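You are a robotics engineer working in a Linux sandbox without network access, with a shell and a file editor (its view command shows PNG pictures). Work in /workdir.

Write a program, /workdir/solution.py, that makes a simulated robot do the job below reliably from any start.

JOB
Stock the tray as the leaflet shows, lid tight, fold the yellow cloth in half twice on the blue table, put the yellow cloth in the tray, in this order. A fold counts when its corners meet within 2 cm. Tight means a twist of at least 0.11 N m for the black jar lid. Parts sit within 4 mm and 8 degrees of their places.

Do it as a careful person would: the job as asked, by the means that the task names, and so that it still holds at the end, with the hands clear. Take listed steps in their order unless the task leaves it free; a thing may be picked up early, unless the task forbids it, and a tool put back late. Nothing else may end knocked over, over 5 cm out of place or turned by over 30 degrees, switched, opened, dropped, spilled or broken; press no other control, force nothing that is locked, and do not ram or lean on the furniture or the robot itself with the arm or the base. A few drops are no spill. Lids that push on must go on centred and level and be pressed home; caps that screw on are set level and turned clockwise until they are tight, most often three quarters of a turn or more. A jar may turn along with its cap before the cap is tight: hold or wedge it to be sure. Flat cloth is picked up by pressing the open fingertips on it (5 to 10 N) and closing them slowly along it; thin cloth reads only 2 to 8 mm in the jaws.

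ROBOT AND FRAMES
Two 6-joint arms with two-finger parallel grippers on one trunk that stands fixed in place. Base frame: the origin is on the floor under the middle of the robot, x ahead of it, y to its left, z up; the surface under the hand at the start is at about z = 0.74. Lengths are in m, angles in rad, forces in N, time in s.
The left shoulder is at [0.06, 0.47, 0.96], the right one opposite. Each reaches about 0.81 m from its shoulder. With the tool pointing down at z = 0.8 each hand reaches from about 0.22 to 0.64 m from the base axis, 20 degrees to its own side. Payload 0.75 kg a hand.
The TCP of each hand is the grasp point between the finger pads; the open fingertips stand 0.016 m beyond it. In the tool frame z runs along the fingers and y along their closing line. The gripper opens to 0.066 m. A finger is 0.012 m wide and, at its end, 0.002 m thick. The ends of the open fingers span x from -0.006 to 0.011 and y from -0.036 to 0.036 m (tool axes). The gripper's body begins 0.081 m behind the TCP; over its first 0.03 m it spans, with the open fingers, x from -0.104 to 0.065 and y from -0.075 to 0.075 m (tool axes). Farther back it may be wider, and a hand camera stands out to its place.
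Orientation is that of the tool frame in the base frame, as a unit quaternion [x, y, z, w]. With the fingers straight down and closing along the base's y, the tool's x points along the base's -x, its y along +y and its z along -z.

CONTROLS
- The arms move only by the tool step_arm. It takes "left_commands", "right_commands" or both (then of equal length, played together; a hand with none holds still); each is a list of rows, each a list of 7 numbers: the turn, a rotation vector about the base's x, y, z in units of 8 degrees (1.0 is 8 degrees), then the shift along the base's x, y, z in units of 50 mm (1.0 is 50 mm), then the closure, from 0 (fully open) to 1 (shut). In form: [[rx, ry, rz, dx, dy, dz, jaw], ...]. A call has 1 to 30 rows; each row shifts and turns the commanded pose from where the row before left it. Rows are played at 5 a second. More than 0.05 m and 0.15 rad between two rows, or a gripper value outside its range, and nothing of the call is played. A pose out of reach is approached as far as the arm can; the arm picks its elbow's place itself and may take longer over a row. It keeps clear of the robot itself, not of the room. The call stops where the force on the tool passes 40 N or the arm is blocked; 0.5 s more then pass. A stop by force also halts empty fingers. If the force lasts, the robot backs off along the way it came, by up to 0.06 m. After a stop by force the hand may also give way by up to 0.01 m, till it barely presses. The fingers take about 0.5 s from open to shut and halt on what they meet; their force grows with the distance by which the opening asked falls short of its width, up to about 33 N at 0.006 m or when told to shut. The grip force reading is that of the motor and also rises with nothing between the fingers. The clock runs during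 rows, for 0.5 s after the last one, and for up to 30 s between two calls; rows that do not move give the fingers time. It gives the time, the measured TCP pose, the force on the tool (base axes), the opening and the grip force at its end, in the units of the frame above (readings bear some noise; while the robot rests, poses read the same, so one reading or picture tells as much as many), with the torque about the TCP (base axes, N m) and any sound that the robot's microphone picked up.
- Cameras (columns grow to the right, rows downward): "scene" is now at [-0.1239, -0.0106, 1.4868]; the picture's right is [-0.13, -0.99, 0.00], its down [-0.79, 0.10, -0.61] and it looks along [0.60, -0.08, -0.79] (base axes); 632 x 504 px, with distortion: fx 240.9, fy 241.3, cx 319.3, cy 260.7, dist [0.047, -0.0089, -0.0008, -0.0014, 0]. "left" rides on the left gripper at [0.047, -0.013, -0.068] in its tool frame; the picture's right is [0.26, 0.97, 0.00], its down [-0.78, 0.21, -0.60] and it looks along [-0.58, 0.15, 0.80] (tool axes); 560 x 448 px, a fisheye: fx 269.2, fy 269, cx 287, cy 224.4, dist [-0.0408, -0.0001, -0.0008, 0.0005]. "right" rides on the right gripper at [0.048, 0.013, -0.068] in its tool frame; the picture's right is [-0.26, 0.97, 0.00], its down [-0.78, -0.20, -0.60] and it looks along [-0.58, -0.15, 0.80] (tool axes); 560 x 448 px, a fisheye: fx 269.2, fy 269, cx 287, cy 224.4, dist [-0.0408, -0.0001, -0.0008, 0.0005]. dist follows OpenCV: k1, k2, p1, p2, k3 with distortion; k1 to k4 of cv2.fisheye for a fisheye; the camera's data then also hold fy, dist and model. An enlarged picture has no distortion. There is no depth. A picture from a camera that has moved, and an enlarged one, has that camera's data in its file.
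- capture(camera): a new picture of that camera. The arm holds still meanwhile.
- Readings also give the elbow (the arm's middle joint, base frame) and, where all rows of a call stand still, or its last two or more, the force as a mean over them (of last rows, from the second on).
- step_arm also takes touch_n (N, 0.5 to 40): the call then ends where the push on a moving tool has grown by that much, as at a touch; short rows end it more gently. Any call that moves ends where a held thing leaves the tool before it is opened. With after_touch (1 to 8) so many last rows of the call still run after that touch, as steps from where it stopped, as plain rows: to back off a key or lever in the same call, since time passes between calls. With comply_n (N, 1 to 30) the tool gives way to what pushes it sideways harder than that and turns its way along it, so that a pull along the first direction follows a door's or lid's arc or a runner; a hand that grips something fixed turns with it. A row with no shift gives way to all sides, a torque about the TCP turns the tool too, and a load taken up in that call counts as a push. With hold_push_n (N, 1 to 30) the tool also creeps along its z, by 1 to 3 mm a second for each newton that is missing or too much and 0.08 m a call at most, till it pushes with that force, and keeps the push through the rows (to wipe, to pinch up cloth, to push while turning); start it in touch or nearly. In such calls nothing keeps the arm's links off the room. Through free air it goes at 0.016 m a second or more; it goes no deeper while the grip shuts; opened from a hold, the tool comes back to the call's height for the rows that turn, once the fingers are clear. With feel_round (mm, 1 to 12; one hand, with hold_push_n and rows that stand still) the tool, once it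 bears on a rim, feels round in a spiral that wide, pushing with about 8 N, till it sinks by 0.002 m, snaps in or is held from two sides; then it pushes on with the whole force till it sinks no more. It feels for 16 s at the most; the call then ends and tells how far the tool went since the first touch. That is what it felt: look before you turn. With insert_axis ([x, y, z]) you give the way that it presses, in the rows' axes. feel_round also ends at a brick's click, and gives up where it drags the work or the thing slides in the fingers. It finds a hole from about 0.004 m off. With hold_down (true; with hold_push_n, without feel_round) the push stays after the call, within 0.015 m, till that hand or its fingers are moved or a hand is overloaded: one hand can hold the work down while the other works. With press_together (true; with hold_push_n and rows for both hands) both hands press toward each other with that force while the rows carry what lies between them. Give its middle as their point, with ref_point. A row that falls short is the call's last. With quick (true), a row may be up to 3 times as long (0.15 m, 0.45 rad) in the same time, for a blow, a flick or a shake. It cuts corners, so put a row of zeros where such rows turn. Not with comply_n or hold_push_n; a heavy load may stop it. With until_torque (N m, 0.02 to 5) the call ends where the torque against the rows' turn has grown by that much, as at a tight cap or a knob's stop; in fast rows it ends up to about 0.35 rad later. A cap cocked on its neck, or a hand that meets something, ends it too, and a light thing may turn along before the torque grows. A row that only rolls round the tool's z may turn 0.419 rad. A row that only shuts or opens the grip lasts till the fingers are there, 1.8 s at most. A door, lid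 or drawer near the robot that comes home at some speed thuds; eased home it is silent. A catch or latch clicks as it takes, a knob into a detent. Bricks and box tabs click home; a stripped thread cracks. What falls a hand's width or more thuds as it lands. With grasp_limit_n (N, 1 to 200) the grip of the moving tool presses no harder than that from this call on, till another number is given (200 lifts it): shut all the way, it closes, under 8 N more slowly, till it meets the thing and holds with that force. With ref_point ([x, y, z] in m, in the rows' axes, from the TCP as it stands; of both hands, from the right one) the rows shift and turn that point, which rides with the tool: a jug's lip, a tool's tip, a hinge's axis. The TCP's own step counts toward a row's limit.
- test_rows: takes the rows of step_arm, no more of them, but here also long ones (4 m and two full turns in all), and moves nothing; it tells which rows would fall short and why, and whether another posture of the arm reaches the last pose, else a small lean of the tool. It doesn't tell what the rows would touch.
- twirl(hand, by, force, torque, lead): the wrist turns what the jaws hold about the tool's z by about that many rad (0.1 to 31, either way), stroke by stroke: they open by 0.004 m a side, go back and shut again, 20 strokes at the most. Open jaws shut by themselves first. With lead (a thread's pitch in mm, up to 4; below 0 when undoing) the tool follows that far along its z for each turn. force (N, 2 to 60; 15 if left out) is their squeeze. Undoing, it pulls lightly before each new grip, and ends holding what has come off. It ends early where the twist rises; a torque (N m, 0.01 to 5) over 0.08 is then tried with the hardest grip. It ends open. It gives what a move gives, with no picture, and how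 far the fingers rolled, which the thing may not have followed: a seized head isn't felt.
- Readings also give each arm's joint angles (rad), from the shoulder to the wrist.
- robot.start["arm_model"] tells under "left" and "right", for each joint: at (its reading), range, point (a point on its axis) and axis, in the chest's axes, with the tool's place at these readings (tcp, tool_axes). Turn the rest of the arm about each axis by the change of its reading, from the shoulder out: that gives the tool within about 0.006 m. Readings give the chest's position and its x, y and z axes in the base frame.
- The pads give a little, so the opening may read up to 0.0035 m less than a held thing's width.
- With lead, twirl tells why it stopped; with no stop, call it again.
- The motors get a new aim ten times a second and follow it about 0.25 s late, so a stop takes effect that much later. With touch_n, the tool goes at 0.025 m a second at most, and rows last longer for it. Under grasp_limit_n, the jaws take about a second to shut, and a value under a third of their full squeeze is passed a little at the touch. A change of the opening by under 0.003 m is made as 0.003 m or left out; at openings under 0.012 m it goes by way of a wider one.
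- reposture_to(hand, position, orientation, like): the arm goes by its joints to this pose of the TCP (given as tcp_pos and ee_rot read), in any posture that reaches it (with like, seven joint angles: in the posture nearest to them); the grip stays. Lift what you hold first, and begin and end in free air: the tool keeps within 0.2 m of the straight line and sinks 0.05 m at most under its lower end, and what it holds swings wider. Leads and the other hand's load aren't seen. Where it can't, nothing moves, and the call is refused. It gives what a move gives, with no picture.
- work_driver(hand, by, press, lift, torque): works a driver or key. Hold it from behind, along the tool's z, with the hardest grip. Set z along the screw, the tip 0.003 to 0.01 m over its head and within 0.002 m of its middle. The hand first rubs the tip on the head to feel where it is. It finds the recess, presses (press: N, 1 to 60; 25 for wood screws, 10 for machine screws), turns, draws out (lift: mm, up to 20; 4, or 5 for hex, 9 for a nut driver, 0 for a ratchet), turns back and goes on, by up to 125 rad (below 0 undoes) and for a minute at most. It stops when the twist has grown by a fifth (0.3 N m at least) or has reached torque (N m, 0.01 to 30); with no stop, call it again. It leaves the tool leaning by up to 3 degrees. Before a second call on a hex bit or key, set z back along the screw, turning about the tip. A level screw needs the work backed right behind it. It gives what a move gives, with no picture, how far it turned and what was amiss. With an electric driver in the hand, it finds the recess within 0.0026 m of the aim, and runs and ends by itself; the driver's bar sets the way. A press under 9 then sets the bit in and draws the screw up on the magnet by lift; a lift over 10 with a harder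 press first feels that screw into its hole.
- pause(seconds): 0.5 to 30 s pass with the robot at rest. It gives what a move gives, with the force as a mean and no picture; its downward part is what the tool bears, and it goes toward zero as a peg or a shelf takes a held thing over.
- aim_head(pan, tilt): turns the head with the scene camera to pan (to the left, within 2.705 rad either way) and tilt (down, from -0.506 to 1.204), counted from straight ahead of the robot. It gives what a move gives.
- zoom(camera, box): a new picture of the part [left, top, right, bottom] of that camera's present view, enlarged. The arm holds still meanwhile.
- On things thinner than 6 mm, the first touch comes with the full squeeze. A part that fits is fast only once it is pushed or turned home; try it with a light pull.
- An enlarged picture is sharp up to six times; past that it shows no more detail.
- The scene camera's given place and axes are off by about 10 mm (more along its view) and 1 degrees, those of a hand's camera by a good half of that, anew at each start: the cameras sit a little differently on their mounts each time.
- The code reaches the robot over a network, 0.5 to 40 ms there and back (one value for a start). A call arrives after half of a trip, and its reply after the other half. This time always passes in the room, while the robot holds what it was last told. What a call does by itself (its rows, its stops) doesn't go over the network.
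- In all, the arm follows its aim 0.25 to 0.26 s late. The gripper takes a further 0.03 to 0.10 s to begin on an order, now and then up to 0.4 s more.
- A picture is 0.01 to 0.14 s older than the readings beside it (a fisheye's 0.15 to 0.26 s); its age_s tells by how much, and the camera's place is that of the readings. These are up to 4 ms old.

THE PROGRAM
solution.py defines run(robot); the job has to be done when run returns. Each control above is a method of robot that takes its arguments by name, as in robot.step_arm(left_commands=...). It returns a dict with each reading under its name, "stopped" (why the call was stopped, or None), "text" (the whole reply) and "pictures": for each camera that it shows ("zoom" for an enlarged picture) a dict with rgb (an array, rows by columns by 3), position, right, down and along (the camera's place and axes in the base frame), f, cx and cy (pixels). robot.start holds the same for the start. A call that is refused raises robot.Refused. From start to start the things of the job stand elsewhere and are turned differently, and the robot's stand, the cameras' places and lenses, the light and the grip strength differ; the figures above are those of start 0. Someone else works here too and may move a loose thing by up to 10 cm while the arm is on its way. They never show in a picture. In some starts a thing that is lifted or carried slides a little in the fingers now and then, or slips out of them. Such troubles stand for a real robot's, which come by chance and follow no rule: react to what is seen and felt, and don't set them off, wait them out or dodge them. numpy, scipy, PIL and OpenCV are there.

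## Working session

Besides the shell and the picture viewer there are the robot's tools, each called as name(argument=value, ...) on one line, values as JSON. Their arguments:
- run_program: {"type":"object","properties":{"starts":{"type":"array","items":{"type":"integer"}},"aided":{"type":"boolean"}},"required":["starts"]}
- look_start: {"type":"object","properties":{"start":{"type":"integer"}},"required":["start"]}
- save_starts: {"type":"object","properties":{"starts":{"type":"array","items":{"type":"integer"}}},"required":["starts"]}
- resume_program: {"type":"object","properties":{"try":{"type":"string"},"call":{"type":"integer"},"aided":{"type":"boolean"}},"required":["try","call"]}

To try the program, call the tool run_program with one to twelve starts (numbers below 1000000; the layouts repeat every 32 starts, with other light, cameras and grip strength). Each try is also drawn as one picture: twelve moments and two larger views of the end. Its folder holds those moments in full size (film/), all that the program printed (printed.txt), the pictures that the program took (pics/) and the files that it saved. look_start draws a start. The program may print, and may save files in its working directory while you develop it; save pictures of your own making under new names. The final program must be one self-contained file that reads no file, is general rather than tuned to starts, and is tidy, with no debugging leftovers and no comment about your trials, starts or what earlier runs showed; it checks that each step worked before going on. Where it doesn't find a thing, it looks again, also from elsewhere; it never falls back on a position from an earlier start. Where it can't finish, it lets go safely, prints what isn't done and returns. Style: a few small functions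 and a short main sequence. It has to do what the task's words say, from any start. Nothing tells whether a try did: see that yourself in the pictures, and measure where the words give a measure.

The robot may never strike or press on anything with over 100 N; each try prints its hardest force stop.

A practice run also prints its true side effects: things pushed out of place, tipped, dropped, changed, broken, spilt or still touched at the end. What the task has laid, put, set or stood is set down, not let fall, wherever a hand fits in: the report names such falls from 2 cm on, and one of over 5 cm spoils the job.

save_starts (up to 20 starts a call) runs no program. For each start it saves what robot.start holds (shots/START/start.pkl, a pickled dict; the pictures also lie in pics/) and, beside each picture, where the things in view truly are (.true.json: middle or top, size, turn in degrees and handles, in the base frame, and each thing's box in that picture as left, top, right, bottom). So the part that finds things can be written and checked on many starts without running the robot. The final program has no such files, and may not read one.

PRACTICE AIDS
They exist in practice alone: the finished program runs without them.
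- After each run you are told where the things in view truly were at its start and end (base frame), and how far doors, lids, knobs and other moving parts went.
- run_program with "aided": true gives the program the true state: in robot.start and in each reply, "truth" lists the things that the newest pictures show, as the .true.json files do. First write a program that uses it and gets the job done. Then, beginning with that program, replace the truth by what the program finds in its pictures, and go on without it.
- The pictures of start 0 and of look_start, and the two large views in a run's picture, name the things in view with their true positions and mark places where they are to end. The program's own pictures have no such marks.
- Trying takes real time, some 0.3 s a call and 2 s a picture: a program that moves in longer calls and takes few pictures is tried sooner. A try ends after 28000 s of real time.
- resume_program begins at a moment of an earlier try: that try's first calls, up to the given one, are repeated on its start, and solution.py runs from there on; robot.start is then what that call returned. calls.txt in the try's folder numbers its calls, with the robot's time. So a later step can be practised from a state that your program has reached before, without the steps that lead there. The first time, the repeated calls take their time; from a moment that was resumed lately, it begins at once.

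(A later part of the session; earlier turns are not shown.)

run_program(starts=[0,1,2,4,5,8,10,11,12,13,19,22], aided=true)

```text
start 0: the program ran to its end; ended at 650 s after 414 calls; force stops 0; side effects: trial jar on the floor; trial lid on the floor; trial stick on the floor; trial spray on the floor; trial roller on the floor; compress cloth is still touched; picture: runs/031_start0/film.png
truly, at the start (base frame, m): white tester jar middle [0.428, 0.024, 0.766], turned -115.0 degrees; tester spray middle [0.358, 0.119, 0.779], turned 15.0 degrees; orange roll-on middle [0.615, 0.052, 0.775], turned -66.0 degrees; massage stick middle [0.475, -0.083, 0.749], turned -88.0 degrees; black jar lid middle [0.501, 0.01, 0.747], turned -99.0 degrees; yellow cloth middle [0.541, 0.269, 0.758], its own corners [[0.503, 0.198, 0.741], [0.442, 0.336, 0.742], [0.588, 0.251, 0.767], [0.619, 0.146, 0.741]], 29% lying open; blue table top [0.546, 0.018, 0.74], turned 90.0 degrees; tray top [0.416, -0.282, 0.746], turned -90.0 degrees; wooden tray middle [0.45, -0.282, 0.755], turned -90.0 degrees; red coupling middle [0.516, 0.572, 0.748], turned 90.0 degrees
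truly, at the end (base frame, m): massage stick middle [0.078, -0.155, 0.033], turned -77.0 degrees; yellow cloth middle [0.518, 0.075, 0.746], its own corners [[0.58, -0.137, 0.741], [0.366, 0.052, 0.749], [0.562, 0.27, 0.774], [0.397, 0.061, 0.75]], 49% lying open; blue table top [0.546, 0.018, 0.74], turned 90.0 degrees; tray top [0.416, -0.282, 0.746], turned -90.0 degrees; red coupling middle [0.516, 0.572, 0.748], turned 90.0 degrees; yellow plug middle [0.624, 0.573, 0.746], turned 90.0 degrees; spray carton middle [0.346, -0.56, 0.756], turned -6.0 degrees; soap middle [0.461, -0.56, 0.75], turned -6.0 degrees; nozzle stand middle [0.776, 0.57, 0.853], turned -90.0 degrees; wooden tray middle [0.45, -0.282, 0.755], turned -90.0 degrees; balm tin middle [0.551, -0.565, 0.749], turned -90.0 degrees; gift box inner wall middle [0.446, -0.673, 0.741], turned to -0.0 degrees (shut 90.0, open 0.0); blue coupling middle [0.461, 0.672, 0.748], turned 90.0 degrees; gift box right front ear middle [0.325, -0.726, 0.741], turned to -0.0 degrees (shut 90.0, open 0.0); gift box wall top middle [0.446, -0.7, 0.741], turned to -0.0 degrees (shut 90.0, open 0.0)
truly, parts that move: gift box inner wall turns from 90 (shut) to 0 (open) degrees: -0 at the start, -0 to -0 on the way, -0 at the end; gift box right front ear turns from 90 (shut) to 0 (open) degrees: -0 at the start, -0 to -0 on the way, -0 at the end; gift box wall top turns from 90 (shut) to 0 (open) degrees: -0 at the start, -0 to -0 on the way, -0 at the end; gift box front wall turns from 90 (shut) to 0 (open) degrees: -0 at the start, -0 to -0 on the way, -0 at the end
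practice time is up

start 1: the program ran to its end; ended at 740 s after 484 calls; force stops 0; side effects: trial jar on the floor; trial lid on the floor; trial stick on the floor; trial spray on the floor; trial roller broken; picture: runs/031_start1/film.png
truly, at the start (base frame, m): white tester jar middle [0.428, 0.22, 0.766], turned 163.0 degrees; tester spray middle [0.39, 0.119, 0.779], turned -48.0 degrees; orange roll-on middle [0.472, 0.031, 0.775], turned -25.0 degrees; massage stick middle [0.454, -0.083, 0.749], turned -62.0 degrees; black jar lid middle [0.347, 0.009, 0.747], turned 91.0 degrees; yellow cloth middle [0.548, 0.353, 0.757], its own corners [[0.504, 0.285, 0.741], [0.478, 0.408, 0.769], [0.589, 0.332, 0.768], [0.615, 0.229, 0.742]], 28% lying open; blue table top [0.546, 0.018, 0.74], turned 90.0 degrees; tray top [0.416, -0.282, 0.746], turned -90.0 degrees; wooden tray middle [0.45, -0.282, 0.755], turned -90.0 degrees
truly, at the end (base frame, m): orange roll-on middle [-8.448, 3.442, -59.965], turned -26.0 degrees; massage stick middle [0.193, -0.315, 0.01], turned -77.0 degrees; yellow cloth middle [0.41, -0.266, 0.752], its own corners [[0.465, -0.196, 0.749], [0.422, -0.193, 0.753], [0.468, -0.184, 0.754], [0.463, -0.22, 0.761]], 25% lying open; blue table top [0.546, 0.018, 0.74], turned 90.0 degrees; tray top [0.416, -0.282, 0.746], turned -90.0 degrees; spray carton middle [0.346, -0.56, 0.756], turned -6.0 degrees; soap middle [0.461, -0.56, 0.75], turned -6.0 degrees; wooden tray middle [0.45, -0.282, 0.755], turned -90.0 degrees; red coupling middle [0.516, 0.572, 0.748], turned 90.0 degrees; balm tin middle [0.551, -0.565, 0.749], turned -90.0 degrees; gift box inner wall middle [0.446, -0.673, 0.741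], turned to -0.0 degrees (shut 90.0, open 0.0); blue coupling middle [0.461, 0.672, 0.748], turned 90.0 degrees; gift box right front ear middle [0.326, -0.726, 0.741], turned to -0.0 degrees (shut 90.0, open 0.0); gift box wall top middle [0.446, -0.7, 0.741], turned to -0.0 degrees (shut 90.0, open 0.0); gift box front wall middle [0.446, -0.727, 0.741], turned to -0.0 degrees (shut 90.0, open 0.0)
truly, parts that move: gift box inner wall turns from 90 (shut) to 0 (open) degrees: -0 at the start, -0 to -0 on the way, -0 at the end; gift box right front ear turns from 90 (shut) to 0 (open) degrees: -0 at the start, -0 to -0 on the way, -0 at the end; gift box wall top turns from 90 (shut) to 0 (open) degrees: -0 at the start, -0 to -0 on the way, -0 at the end; gift box front wall turns from 90 (shut) to 0 (open) degrees: -0 at the start, -0 to -0 on the way, -0 at the end
the cloth did not lie flat

start 2: the program ran to its end; ended at 678 s after 442 calls; force stops 0; side effects: trial stick on the floor; trial spray on the floor; trial roller broken; compress cloth is still touched; picture: runs/031_start2/film.png
truly, at the start (base frame, m): white tester jar middle [0.544, 0.084, 0.766], turned 114.0 degrees; tester spray middle [0.508, 0.185, 0.779], turned 75.0 degrees; orange roll-on middle [0.28, 0.043, 0.775], turned -27.0 degrees; massage stick middle [0.412, -0.047, 0.749], turned -74.0 degrees; black jar lid middle [0.459, 0.07, 0.747], turned -119.0 degrees; yellow cloth middle [0.57, 0.298, 0.758], its own corners [[0.517, 0.238, 0.741], [0.494, 0.38, 0.742], [0.631, 0.268, 0.755], [0.627, 0.163, 0.741]], 28% lying open; blue table top [0.546, 0.018, 0.74], turned 90.0 degrees; tray top [0.416, -0.282, 0.746], turned -90.0 degrees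; wooden tray middle [0.45, -0.282, 0.755], turned -90.0 degrees; tray leaflet middle [0.746, -0.186, 0.873], turned -91.0 degrees
truly, at the end (base frame, m): white tester jar middle [0.099, 0.19, 0.068], turned 52.0 degrees; orange roll-on middle [-8.454, 3.448, -59.965], turned -18.0 degrees; massage stick middle [0.032, -0.292, 0.01], turned 98.0 degrees; yellow cloth middle [0.446, 0.041, 0.744], its own corners [[0.292, 0.196, 0.741], [0.301, -0.104, 0.749], [0.604, -0.117, 0.744], [0.581, 0.183, 0.766]], 94% lying open; blue table top [0.546, 0.018, 0.74], turned 90.0 degrees; tray top [0.416, -0.282, 0.746], turned -90.0 degrees; spray carton middle [0.346, -0.56, 0.756], turned -6.0 degrees; soap middle [0.461, -0.56, 0.75], turned -6.0 degrees; tray leaflet middle [0.746, -0.186, 0.873], turned -91.0 degrees; wooden tray middle [0.45, -0.282, 0.755], turned -90.0 degrees; red coupling middle [0.516, 0.572, 0.748], turned 90.0 degrees; gift box inner wall middle [0.446, -0.673, 0.741], turned to -0.0 degrees (shut 90.0, open 0.0); balm tin middle [0.551, -0.565, 0.749], turned -90.0 degrees; gift box right front ear middle [0.325, -0.726, 0.741], turned to -0.0 degrees (shut 90.0, open 0.0); gift box wall top middle [0.446, -0.7, 0.741], turned to -0.0 degrees (shut 90.0, open 0.0); nozzle stand middle [0.776, 0.57, 0.853], turned -90.0 degrees
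truly, parts that move: gift box inner wall turns from 90 (shut) to 0 (open) degrees: -0 at the start, -0 to -0 on the way, -0 at the end; gift box right front ear turns from 90 (shut) to 0 (open) degrees: -0 at the start, -0 to -0 on the way, -0 at the end; gift box wall top turns from 90 (shut) to 0 (open) degrees: -0 at the start, -0 to -0 on the way, -0 at the end; gift box front wall turns from 90 (shut) to 0 (open) degrees: -0 at the start, -0 to -0 on the way, -0 at the end
practice time is up

start 4: the program ran to its end; ended at 645 s after 410 calls; force stops 1, the hardest at 40 N; side effects: trial jar on the floor; trial lid on the floor; trial stick on the floor; trial spray on the floor; trial roller broken; compress cloth is still touched; picture: runs/031_start4/film.png
truly, at the start (base frame, m): white tester jar middle [0.551, -0.107, 0.766], turned 162.0 degrees; tester spray middle [0.302, 0.171, 0.779], turned -117.0 degrees; orange roll-on middle [0.328, 0.053, 0.775], turned 97.0 degrees; massage stick middle [0.358, -0.083, 0.749], turned -127.0 degrees; black jar lid middle [0.455, 0.05, 0.747], turned 119.0 degrees; yellow cloth middle [0.563, 0.325, 0.756], its own corners [[0.498, 0.278, 0.741], [0.511, 0.428, 0.742], [0.619, 0.298, 0.756], [0.587, 0.2, 0.741]], 31% lying open; blue table top [0.546, 0.018, 0.74], turned 90.0 degrees; tray top [0.416, -0.282, 0.746], turned -90.0 degrees; wooden tray middle [0.45, -0.282, 0.755], turned -90.0 degrees; tray leaflet middle [0.732, -0.202, 0.873], turned -90.0 degrees
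truly, at the end (base frame, m): orange roll-on middle [-8.461, 3.44, -59.967], turned 106.0 degrees; black jar lid middle [0.133, 0.425, 0.007], turned -119.0 degrees; yellow cloth middle [0.422, 0.099, 0.753], its own corners [[0.565, 0.233, 0.776], [0.427, 0.123, 0.741], [0.387, -0.061, 0.742], [0.445, 0.04, 0.741]], 34% lying open; blue table top [0.546, 0.018, 0.74], turned 90.0 degrees; tray top [0.416, -0.282, 0.746], turned -90.0 degrees; spray carton middle [0.346, -0.56, 0.756], turned -6.0 degrees; red coupling middle [0.516, 0.572, 0.748], turned 90.0 degrees; soap middle [0.461, -0.56, 0.75], turned -6.0 degrees; wooden tray middle [0.45, -0.282, 0.755], turned -90.0 degrees; nozzle stand middle [0.776, 0.57, 0.853], turned -90.0 degrees; balm tin middle [0.551, -0.565, 0.749], turned -90.0 degrees; gift box inner wall middle [0.446, -0.673, 0.741], turned to -0.0 degrees (shut 90.0, open 0.0); gift box right front ear middle [0.326, -0.726, 0.741], turned to -0.0 degrees (shut 90.0, open 0.0); gift box wall top middle [0.446, -0.7, 0.741], turned to -0.0 degrees (shut 90.0, open 0.0); gift box front wall middle [0.446, -0.727, 0.741], turned to -0.0 degrees (shut 90.0, open 0.0); blue coupling middle [0.461, 0.672, 0.748], turned 90.0 degrees
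truly, parts that move: gift box inner wall turns from 90 (shut) to 0 (open) degrees: -0 at the start, -0 to -0 on the way, -0 at the end; gift box right front ear turns from 90 (shut) to 0 (open) degrees: -0 at the start, -0 to -0 on the way, -0 at the end; gift box wall top turns from 90 (shut) to 0 (open) degrees: -0 at the start, -0 to -0 on the way, -0 at the end; gift box front wall turns from 90 (shut) to 0 (open) degrees: -0 at the start, -0 to -0 on the way, -0 at the end
the cloth could not be carried
practice time is up

start 5: the program ran to its end; ended at 669 s after 425 calls; force stops 0; side effects: trial lid on the floor; trial stick on the floor; trial spray on the floor; trial roller broken; compress cloth is still touched; picture: runs/031_start5/film.png
truly, at the start (base frame, m): white tester jar middle [0.507, 0.015, 0.766], turned 103.0 degrees; tester spray middle [0.508, 0.206, 0.779], turned -122.0 degrees; orange roll-on middle [0.418, -0.022, 0.775], turned 173.0 degrees; massage stick middle [0.405, 0.033, 0.749], turned -100.0 degrees; black jar lid middle [0.341, 0.144, 0.747], turned -74.0 degrees; yellow cloth middle [0.585, 0.425, 0.758], its own corners [[0.574, 0.35, 0.741], [0.493, 0.452, 0.766], [0.609, 0.419, 0.78], [0.707, 0.349, 0.742]], 26% lying open; blue table top [0.546, 0.118, 0.74], turned 90.0 degrees; tray top [0.416, -0.182, 0.746], turned -90.0 degrees; wooden tray middle [0.45, -0.182, 0.755], turned -90.0 degrees; red coupling middle [0.516, 0.672, 0.748], turned 90.0 degrees
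truly, at the end (base frame, m): white tester jar middle [-0.005, 0.186, 0.072], turned 69.0 degrees; orange roll-on middle [-8.447, 3.555, -59.966], turned 172.0 degrees; massage stick middle [0.173, 0.201, 0.01], turned -140.0 degrees; yellow cloth middle [0.468, 0.168, 0.752], its own corners [[0.351, 0.18, 0.741], [0.427, 0.005, 0.751], [0.427, 0.148, 0.743], [0.556, 0.334, 0.763]], 42% lying open; blue table top [0.546, 0.118, 0.74], turned 90.0 degrees; tray top [0.416, -0.182, 0.746], turned -90.0 degrees; spray carton middle [0.346, -0.46, 0.756], turned -6.0 degrees; red coupling middle [0.516, 0.672, 0.748], turned 90.0 degrees; yellow plug middle [0.624, 0.673, 0.746], turned 90.0 degrees; soap middle [0.461, -0.46, 0.75], turned -6.0 degrees; gift box right front ear middle [0.325, -0.626, 0.741], turned to -0.0 degrees (shut 90.0, open 0.0); gift box inner wall middle [0.446, -0.573, 0.741], turned to -0.0 degrees (shut 90.0, open 0.0); gift box wall top middle [0.446, -0.6, 0.741], turned to -0.0 degrees (shut 90.0, open 0.0); gift box front wall middle [0.446, -0.628, 0.741], turned to -0.0 degrees (shut 90.0, open 0.0); nozzle stand middle [0.776, 0.67, 0.853], turned -90.0 degrees; balm tin middle [0.551, -0.465, 0.749], turned -90.0 degrees
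truly, parts that move: gift box right front ear turns from 90 (shut) to 0 (open) degrees: -0 at the start, -0 to -0 on the way, -0 at the end; gift box inner wall turns from 90 (shut) to 0 (open) degrees: -0 at the start, -0 to -0 on the way, -0 at the end; gift box wall top turns from 90 (shut) to 0 (open) degrees: -0 at the start, -0 to -0 on the way, -0 at the end; gift box front wall turns from 90 (shut) to 0 (open) degrees: -0 at the start, -0 to -0 on the way, -0 at the end; gift box right side turns from 90 (shut) to 0 (open) degrees: 0 at the start, 0 to 0 on the way, 0 at the end
the cloth did not lie flat
practice time is up

start 8: the program ran to its end; ended at 658 s after 441 calls; force stops 1, the hardest at 40 N; side effects: trial jar on the floor; trial lid on the floor; trial stick on the floor; trial spray on the floor; trial roller broken; compress cloth is still touched; picture: runs/031_start8/film.png
truly, at the start (base frame, m): white tester jar middle [0.502, 0.214, 0.766], turned 130.0 degrees; tester spray middle [0.611, 0.081, 0.779], turned 102.0 degrees; orange roll-on middle [0.343, 0.042, 0.775], turned -9.0 degrees; massage stick middle [0.431, 0.026, 0.749], turned -119.0 degrees; black jar lid middle [0.538, 0.003, 0.747], turned -108.0 degrees; yellow cloth middle [0.587, 0.379, 0.758], its own corners [[0.549, 0.308, 0.741], [0.5, 0.455, 0.741], [0.642, 0.381, 0.771], [0.644, 0.257, 0.741]], 30% lying open; blue table top [0.596, 0.068, 0.74], turned 90.0 degrees; tray top [0.466, -0.232, 0.746], turned -90.0 degrees; wooden tray middle [0.5, -0.232, 0.755], turned -90.0 degrees
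truly, at the end (base frame, m): white tester jar middle [0.259, 0.143, 0.028], turned 128.0 degrees; tester spray middle [0.316, 0.113, 0.015], turned 59.0 degrees; orange roll-on middle [-8.401, 3.497, -59.965], turned -9.0 degrees; massage stick middle [0.245, 0.22, 0.01], turned -71.0 degrees; black jar lid middle [0.122, 0.362, 0.007], turned 45.0 degrees; yellow cloth middle [0.512, 0.193, 0.752], its own corners [[0.511, 0.156, 0.77], [0.387, 0.083, 0.751], [0.47, 0.074, 0.741], [0.601, 0.276, 0.765]], 34% lying open; blue table top [0.596, 0.068, 0.74], turned 90.0 degrees; tray top [0.466, -0.232, 0.746], turned -90.0 degrees; spray carton middle [0.396, -0.51, 0.756], turned -6.0 degrees; red coupling middle [0.566, 0.622, 0.748], turned 90.0 degrees; soap middle [0.511, -0.51, 0.75], turned -6.0 degrees; nozzle stand middle [0.826, 0.62, 0.853], turned -90.0 degrees; gift box right front ear middle [0.376, -0.676, 0.741], turned to -0.0 degrees (shut 90.0, open 0.0); gift box inner wall middle [0.496, -0.623, 0.741], turned to -0.0 degrees (shut 90.0, open 0.0); gift box wall top middle [0.496, -0.65, 0.741], turned to -0.0 degrees (shut 90.0, open 0.0); balm tin middle [0.601, -0.515, 0.749], turned -90.0 degrees
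truly, parts that move: gift box right front ear turns from 90 (shut) to 0 (open) degrees: -0 at the start, -0 to -0 on the way, -0 at the end; gift box inner wall turns from 90 (shut) to 0 (open) degrees: -0 at the start, -0 to -0 on the way, -0 at the end; gift box wall top turns from 90 (shut) to 0 (open) degrees: -0 at the start, -0 to -0 on the way, -0 at the end; gift box front wall turns from 90 (shut) to 0 (open) degrees: -0 at the start, -0 to -0 on the way, -0 at the end
practice time is up

start 10: the program ran to its end; ended at 655 s after 436 calls; force stops 0; side effects: trial lid on the floor; trial spray on the floor; trial roller broken; compress cloth is still touched; picture: runs/031_start10/film.png
truly, at the start (base frame, m): white tester jar middle [0.53, 0.08, 0.766], turned -144.0 degrees; tester spray middle [0.336, 0.063, 0.779], turned -10.0 degrees; orange roll-on middle [0.479, 0.159, 0.775], turned -95.0 degrees; massage stick middle [0.374, -0.119, 0.749], turned -88.0 degrees; black jar lid middle [0.42, 0.078, 0.747], turned 63.0 degrees; yellow cloth middle [0.557, 0.35, 0.758], its own corners [[0.497, 0.296, 0.741], [0.508, 0.428, 0.767], [0.593, 0.324, 0.776], [0.591, 0.228, 0.742]], 26% lying open; blue table top [0.546, 0.018, 0.74], turned 90.0 degrees; tray top [0.416, -0.282, 0.746], turned -90.0 degrees; wooden tray middle [0.45, -0.282, 0.755], turned -90.0 degrees; tray leaflet middle [0.73, -0.184, 0.873], turned -89.0 degrees
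truly, at the end (base frame, m): white tester jar middle [0.6, 0.087, 0.766], turned -142.0 degrees; orange roll-on middle [-8.449, 3.451, -59.965], turned -95.0 degrees; black jar lid middle [0.17, 0.189, 0.007], turned -56.0 degrees; yellow cloth middle [0.461, 0.031, 0.745], its own corners [[0.289, -0.106, 0.741], [0.6, -0.12, 0.747], [0.567, 0.163, 0.766], [0.345, 0.194, 0.745]], 84% lying open; blue table top [0.546, 0.018, 0.74], turned 90.0 degrees; tray top [0.416, -0.282, 0.746], turned -90.0 degrees; spray carton middle [0.346, -0.56, 0.756], turned -6.0 degrees; tray leaflet middle [0.73, -0.184, 0.873], turned -89.0 degrees; soap middle [0.461, -0.56, 0.75], turned -6.0 degrees; wooden tray middle [0.45, -0.282, 0.755], turned -90.0 degrees; gift box inner wall middle [0.446, -0.673, 0.741], turned to -0.0 degrees (shut 90.0, open 0.0); balm tin middle [0.551, -0.565, 0.749], turned -90.0 degrees; gift box right front ear middle [0.325, -0.726, 0.741], turned to -0.0 degrees (shut 90.0, open 0.0); red coupling middle [0.516, 0.572, 0.748], turned 90.0 degrees; gift box wall top middle [0.446, -0.7, 0.741], turned to -0.0 degrees (shut 90.0, open 0.0)
truly, parts that move: gift box inner wall turns from 90 (shut) to 0 (open) degrees: -0 at the start, -0 to -0 on the way, -0 at the end; gift box right front ear turns from 90 (shut) to 0 (open) degrees: -0 at the start, -0 to -0 on the way, -0 at the end; gift box wall top turns from 90 (shut) to 0 (open) degrees: -0 at the start, -0 to -0 on the way, -0 at the end; gift box front wall turns from 90 (shut) to 0 (open) degrees: -0 at the start, -0 to -0 on the way, -0 at the end
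the cloth did not lie flat
the cloth could not be carried
practice time is up

start 11: the program ran to its end; ended at 724 s after 482 calls; force stops 1, the hardest at 40 N; side effects: trial jar on the floor; trial lid on the floor; trial spray on the floor; trial roller broken; picture: runs/031_start11/film.png
truly, at the start (base frame, m): white tester jar middle [0.469, 0.085, 0.766], turned -35.0 degrees; tester spray middle [0.563, 0.013, 0.779], turned 95.0 degrees; orange roll-on middle [0.508, -0.128, 0.775], turned -154.0 degrees; massage stick middle [0.363, -0.04, 0.749], turned -94.0 degrees; black jar lid middle [0.382, 0.143, 0.747], turned -176.0 degrees; yellow cloth middle [0.57, 0.308, 0.757], its own corners [[0.504, 0.264, 0.741], [0.556, 0.415, 0.744], [0.585, 0.276, 0.767], [0.592, 0.162, 0.743]], 29% lying open; blue table top [0.546, 0.018, 0.74], turned 90.0 degrees; tray top [0.416, -0.282, 0.746], turned -90.0 degrees; wooden tray middle [0.45, -0.282, 0.755], turned -90.0 degrees
truly, at the end (base frame, m): tester spray middle [0.089, 0.396, 0.015], turned 28.0 degrees; orange roll-on middle [-8.45, 3.45, -59.965], turned -154.0 degrees; massage stick middle [0.331, -0.136, 0.749], turned 60.0 degrees; yellow cloth middle [0.414, -0.267, 0.751], its own corners [[0.462, -0.174, 0.752], [0.471, -0.173, 0.756], [0.486, -0.186, 0.754], [0.462, -0.177, 0.75]], 26% lying open; blue table top [0.546, 0.018, 0.74], turned 90.0 degrees; tray top [0.416, -0.286, 0.746], turned -89.0 degrees; spray carton middle [0.346, -0.56, 0.756], turned -6.0 degrees; soap middle [0.461, -0.56, 0.75], turned -6.0 degrees; wooden tray middle [0.45, -0.285, 0.755], turned -89.0 degrees; red coupling middle [0.516, 0.572, 0.748], turned 90.0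 degrees; balm tin middle [0.551, -0.565, 0.749], turned -90.0 degrees; gift box inner wall middle [0.446, -0.673, 0.741], turned to -0.0 degrees (shut 90.0, open 0.0); blue coupling middle [0.461, 0.672, 0.748], turned 90.0 degrees; gift box right front ear middle [0.325, -0.726, 0.741], turned to -0.0 degrees (shut 90.0, open 0.0); gift box wall top middle [0.446, -0.7, 0.741], turned to -0.0 degrees (shut 90.0, open 0.0); gift box front wall middle [0.446, -0.728, 0.741], turned to -0.0 degrees (shut 90.0, open 0.0)
truly, parts that move: gift box inner wall turns from 90 (shut) to 0 (open) degrees: -0 at the start, -0 to -0 on the way, -0 at the end; gift box right front ear turns from 90 (shut) to 0 (open) degrees: -0 at the start, -0 to -0 on the way, -0 at the end; gift box wall top turns from 90 (shut) to 0 (open) degrees: -0 at the start, -0 to -0 on the way, -0 at the end; gift box front wall turns from 90 (shut) to 0 (open) degrees: -0 at the start, -0 to -0 on the way, -0 at the end
the cloth did not lie flat

start 12: the program crashed; ended at 80 s after 62 calls; force stops 0; side effects: none; picture: runs/031_start12/film.png
truly, at the start (base frame, m): white tester jar middle [0.387, 0.266, 0.766], turned 139.0 degrees; tester spray middle [0.573, 0.106, 0.779], turned -86.0 degrees; orange roll-on middle [0.315, 0.107, 0.775], turned -156.0 degrees; massage stick middle [0.479, -0.024, 0.749], turned -113.0 degrees; black jar lid middle [0.463, 0.118, 0.747], turned -25.0 degrees; yellow cloth middle [0.474, 0.326, 0.759], its own corners [[0.442, 0.251, 0.741], [0.391, 0.398, 0.742], [0.521, 0.323, 0.774], [0.528, 0.203, 0.743]], 29% lying open; blue table top [0.546, 0.018, 0.74], turned 90.0 degrees; tray top [0.416, -0.282, 0.746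], turned -90.0 degrees; red coupling middle [0.516, 0.572, 0.748], turned 90.0 degrees; wooden tray middle [0.45, -0.282, 0.755], turned -90.0 degrees; yellow plug middle [0.624, 0.573, 0.746], turned 90.0 degrees
truly, at the end (base frame, m): white tester jar middle [0.387, 0.266, 0.766], turned 139.0 degrees; tester spray middle [0.573, 0.106, 0.779], turned -86.0 degrees; orange roll-on middle [0.315, 0.107, 0.775], turned -156.0 degrees; massage stick middle [0.479, -0.024, 0.749], turned -113.0 degrees; black jar lid middle [0.463, 0.118, 0.747], turned -25.0 degrees; yellow cloth middle [0.474, 0.326, 0.759], its own corners [[0.442, 0.251, 0.741], [0.391, 0.398, 0.742], [0.521, 0.323, 0.774], [0.528, 0.203, 0.743]], 29% lying open; blue table top [0.546, 0.018, 0.74], turned 90.0 degrees; tray top [0.416, -0.282, 0.746], turned -90.0 degrees; spray carton middle [0.346, -0.56, 0.756], turned -6.0 degrees; soap middle [0.461, -0.56, 0.75], turned -6.0 degrees; wooden tray middle [0.45, -0.282, 0.755], turned -90.0 degrees; red coupling middle [0.516, 0.572, 0.748], turned 90.0 degrees; balm tin middle [0.551, -0.565, 0.749], turned -90.0 degrees; gift box inner wall middle [0.446, -0.673, 0.741], turned to -0.0 degrees (shut 90.0, open 0.0); blue coupling middle [0.461, 0.672, 0.748], turned 90.0 degrees; gift box right front ear middle [0.325, -0.726, 0.741], turned to -0.0 degrees (shut 90.0, open 0.0)
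truly, parts that move: gift box inner wall turns from 90 (shut) to 0 (open) degrees: -0 at the start, -0 to -0 on the way, -0 at the end; gift box right front ear turns from 90 (shut) to 0 (open) degrees: -0 at the start, -0 to -0 on the way, -0 at the end; gift box wall top turns from 90 (shut) to 0 (open) degrees: -0 at the start, -0 to -0 on the way, -0 at the end; gift box front wall turns from 90 (shut) to 0 (open) degrees: -0 at the start, -0 to -0 on the way, -0 at the end
Traceback (most recent call last):
  File "solution.py", line 1661, in run
    b.park(); b.find_tray(); b.calibrate(); b.map_table(); clear_table(b); b.park()
                                                           ~~~~~~~~~~~^^^
  File "solution.py", line 1640, in clear_table
    b.survey(b.parts[0]); b.heap=b.heap
    ~~~~~~~~^^^^^^^^^^^^
  File "solution.py", line 877, in survey
    raise Trouble(f"the {wanted.name} was not found")
<run_path>.Trouble: the jar was not found

start 13: the program ran to its end; ended at 598 s after 400 calls; force stops 0; side effects: trial jar on the floor; trial stick on the floor; trial spray on the floor; trial roller on the floor; picture: runs/031_start13/film.png
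truly, at the start (base frame, m): white tester jar middle [0.518, 0.048, 0.766], turned 12.0 degrees; tester spray middle [0.498, -0.118, 0.779], turned -117.0 degrees; orange roll-on middle [0.366, -0.017, 0.775], turned 150.0 degrees; massage stick middle [0.49, -0.044, 0.749], turned -61.0 degrees; black jar lid middle [0.293, -0.068, 0.747], turned -70.0 degrees; yellow cloth middle [0.565, 0.259, 0.759], its own corners [[0.509, 0.194, 0.741], [0.493, 0.339, 0.741], [0.626, 0.24, 0.756], [0.58, 0.129, 0.742]], 29% lying open; blue table top [0.546, 0.018, 0.74], turned 90.0 degrees; tray top [0.416, -0.282, 0.746], turned -90.0 degrees; wooden tray middle [0.45, -0.282, 0.755], turned -90.0 degrees; tray leaflet middle [0.73, -0.172, 0.873], turned -90.0 degrees
truly, at the end (base frame, m): black jar lid middle [0.151, -0.153, 0.053], turned -109.0 degrees; yellow cloth middle [0.4, -0.262, 0.751], its own corners [[0.487, -0.201, 0.764], [0.477, -0.19, 0.752], [0.462, -0.179, 0.757], [0.487, -0.203, 0.747]], 26% lying open; blue table top [0.546, 0.018, 0.74], turned 90.0 degrees; tray top [0.416, -0.282, 0.746], turned -90.0 degrees; spray carton middle [0.346, -0.56, 0.756], turned -6.0 degrees; soap middle [0.461, -0.56, 0.75], turned -6.0 degrees; red coupling middle [0.516, 0.572, 0.748], turned 90.0 degrees; wooden tray middle [0.45, -0.282, 0.755], turned -90.0 degrees; gift box inner wall middle [0.446, -0.673, 0.741], turned to -0.0 degrees (shut 90.0, open 0.0); blue coupling middle [0.461, 0.672, 0.748], turned 90.0 degrees; balm tin middle [0.551, -0.565, 0.749], turned -90.0 degrees; gift box right front ear middle [0.326, -0.726, 0.741], turned to -0.0 degrees (shut 90.0, open 0.0); gift box wall top middle [0.446, -0.7, 0.741], turned to -0.0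 degrees (shut 90.0, open 0.0); gift box front wall middle [0.446, -0.727, 0.741], turned to -0.0 degrees (shut 90.0, open 0.0)
truly, parts that move: gift box inner wall turns from 90 (shut) to 0 (open) degrees: -0 at the start, -0 to -0 on the way, -0 at the end; gift box right front ear turns from 90 (shut) to 0 (open) degrees: -0 at the start, -0 to -0 on the way, -0 at the end; gift box wall top turns from 90 (shut) to 0 (open) degrees: -0 at the start, -0 to -0 on the way, -0 at the end; gift box front wall turns from 90 (shut) to 0 (open) degrees: -0 at the start, -0 to -0 on the way, -0 at the end

start 19: the program ran to its end; ended at 664 s after 435 calls; force stops 0; side effects: trial lid on the floor; trial stick on the floor; trial spray on the floor; trial roller broken; compress cloth is still touched; picture: runs/031_start19/film.png
truly, at the start (base frame, m): white tester jar middle [0.483, 0.062, 0.766], turned -27.0 degrees; tester spray middle [0.29, 0.131, 0.779], turned -52.0 degrees; orange roll-on middle [0.425, 0.106, 0.775], turned 142.0 degrees; massage stick middle [0.501, -0.01, 0.749], turned -110.0 degrees; black jar lid middle [0.419, 0.208, 0.747], turned 124.0 degrees; yellow cloth middle [0.532, 0.38, 0.759], its own corners [[0.508, 0.302, 0.741], [0.423, 0.427, 0.742], [0.548, 0.379, 0.788], [0.635, 0.287, 0.741]], 30% lying open; blue table top [0.546, 0.068, 0.74], turned 90.0 degrees; tray top [0.416, -0.232, 0.746], turned -90.0 degrees; red coupling middle [0.516, 0.622, 0.748], turned 90.0 degrees; wooden tray middle [0.45, -0.232, 0.755], turned -90.0 degrees; yellow plug middle [0.624, 0.623, 0.746], turned 90.0 degrees
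truly, at the end (base frame, m): white tester jar middle [0.104, 0.15, 0.068], turned -115.0 degrees; orange roll-on middle [-8.449, 3.501, -59.965], turned 143.0 degrees; black jar lid middle [0.217, 0.191, 0.015], turned 158.0 degrees; yellow cloth middle [0.418, 0.123, 0.744], its own corners [[0.567, -0.025, 0.76], [0.268, -0.034, 0.743], [0.264, 0.28, 0.747], [0.539, 0.258, 0.768]], 89% lying open; blue table top [0.546, 0.068, 0.74], turned 90.0 degrees; tray top [0.416, -0.232, 0.746], turned -90.0 degrees; spray carton middle [0.346, -0.51, 0.756], turned -6.0 degrees; soap middle [0.461, -0.51, 0.75], turned -6.0 degrees; red coupling middle [0.516, 0.622, 0.748], turned 90.0 degrees; yellow plug middle [0.624, 0.623, 0.746], turned 90.0 degrees; gift box inner wall middle [0.446, -0.623, 0.741], turned to -0.0 degrees (shut 90.0, open 0.0); gift box right front ear middle [0.325, -0.676, 0.741], turned to -0.0 degrees (shut 90.0, open 0.0); balm tin middle [0.551, -0.515, 0.749], turned -90.0 degrees; gift box wall top middle [0.446, -0.65, 0.741], turned to -0.0 degrees (shut 90.0, open 0.0); wooden tray middle [0.45, -0.232, 0.755], turned -90.0 degrees; gift box front wall middle [0.446, -0.678, 0.741], turned to -0.0 degrees (shut 90.0, open 0.0)
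truly, parts that move: gift box inner wall turns from 90 (shut) to 0 (open) degrees: -0 at the start, -0 to -0 on the way, -0 at the end; gift box right front ear turns from 90 (shut) to 0 (open) degrees: -0 at the start, -0 to -0 on the way, -0 at the end; gift box wall top turns from 90 (shut) to 0 (open) degrees: -0 at the start, -0 to -0 on the way, -0 at the end; gift box front wall turns from 90 (shut) to 0 (open) degrees: -0 at the start, -0 to -0 on the way, -0 at the end
the cloth could not be picked up
the cloth did not lie flat
practice time is up

start 22: the program ran to its end; ended at 659 s after 438 calls; force stops 0; side effects: trial jar on the floor; trial lid on the floor; trial stick on the floor; trial spray on the floor; trial roller broken; compress cloth is still touched; picture: runs/031_start22/film.png
truly, at the start (base frame, m): white tester jar middle [0.499, 0.01, 0.766], turned -136.0 degrees; tester spray middle [0.444, 0.144, 0.779], turned 176.0 degrees; orange roll-on middle [0.545, 0.153, 0.775], turned -170.0 degrees; massage stick middle [0.435, -0.09, 0.749], turned -56.0 degrees; black jar lid middle [0.576, -0.104, 0.747], turned -17.0 degrees; yellow cloth middle [0.602, 0.344, 0.757], its own corners [[0.551, 0.283, 0.741], [0.54, 0.451, 0.746], [0.644, 0.32, 0.76], [0.657, 0.205, 0.741]], 30% lying open; blue table top [0.596, 0.018, 0.74], turned 90.0 degrees; tray top [0.466, -0.282, 0.746], turned -90.0 degrees
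truly, at the end (base frame, m): white tester jar middle [0.15, 0.267, 0.022], turned 54.0 degrees; tester spray middle [0.254, 0.087, 0.015], turned 170.0 degrees; orange roll-on middle [-8.394, 3.448, -59.966], turned -169.0 degrees; massage stick middle [0.115, -0.233, 0.01], turned -132.0 degrees; black jar lid middle [0.119, -0.283, 0.007], turned -38.0 degrees; yellow cloth middle [0.515, 0.139, 0.753], its own corners [[0.563, 0.073, 0.751], [0.608, 0.236, 0.767], [0.522, 0.127, 0.75], [0.409, 0.107, 0.754]], 30% lying open; blue table top [0.596, 0.018, 0.74], turned 90.0 degrees; tray top [0.466, -0.282, 0.746], turned -90.0 degrees; spray carton middle [0.396, -0.56, 0.756], turned -6.0 degrees; red coupling middle [0.566, 0.572, 0.748], turned 90.0 degrees; soap middle [0.511, -0.56, 0.75], turned -6.0 degrees; nozzle stand middle [0.826, 0.57, 0.853], turned -90.0 degrees; wooden tray middle [0.5, -0.282, 0.755], turned -90.0 degrees; gift box right front ear middle [0.375, -0.726, 0.741], turned to -0.0 degrees (shut 90.0, open 0.0); gift box inner wall middle [0.496, -0.673, 0.741], turned to -0.0 degrees (shut 90.0, open 0.0)
truly, parts that move: gift box right front ear turns from 90 (shut) to 0 (open) degrees: -0 at the start, -0 to -0 on the way, -0 at the end; gift box inner wall turns from 90 (shut) to 0 (open) degrees: -0 at the start, -0 to -0 on the way, -0 at the end; gift box wall top turns from 90 (shut) to 0 (open) degrees: -0 at the start, -0 to -0 on the way, -0 at the end; gift box front wall turns from 90 (shut) to 0 (open) degrees: -0 at the start, -0 to -0 on the way, -0 at the end
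the cloth could not be carried
the cloth did not lie flat
practice time is up
```

```bash
cd /workdir && ls && ls runs | tail -15 && wc -l src/*.py dev/harness.py exp/*.py
```

```text
build.py
dev
exp
mont.py
pics
runs
shots
solution.py
src
start0
tab.py
028_start22
029_start22
030_start22
031_start0
031_start1
031_start10
031_start11
031_start12
031_start13
031_start19
031_start2
031_start22
031_start4
031_start5
031_start8
   93 src/10_geometry.py
  138 src/20_view.py
  241 src/30_arm.py
   80 src/40_tray.py
  147 src/50_parts.py
  205 src/60_bench.py
  214 src/70_stock.py
  103 src/80_cloth.py
  331 src/85_handling.py
  101 dev/harness.py
   18 exp/cal.py
   26 exp/cloth1.py
   13 exp/cloth2.py
   15 exp/cloth3.py
   31 exp/crease.py
   16 exp/fold1.py
    4 exp/fold2.py
   23 exp/gentle.py
   17 exp/iron.py
   32 exp/lay.py
   25 exp/stock.py
    7 exp/survey.py
   10 exp/twopress.py
 1890 total
```

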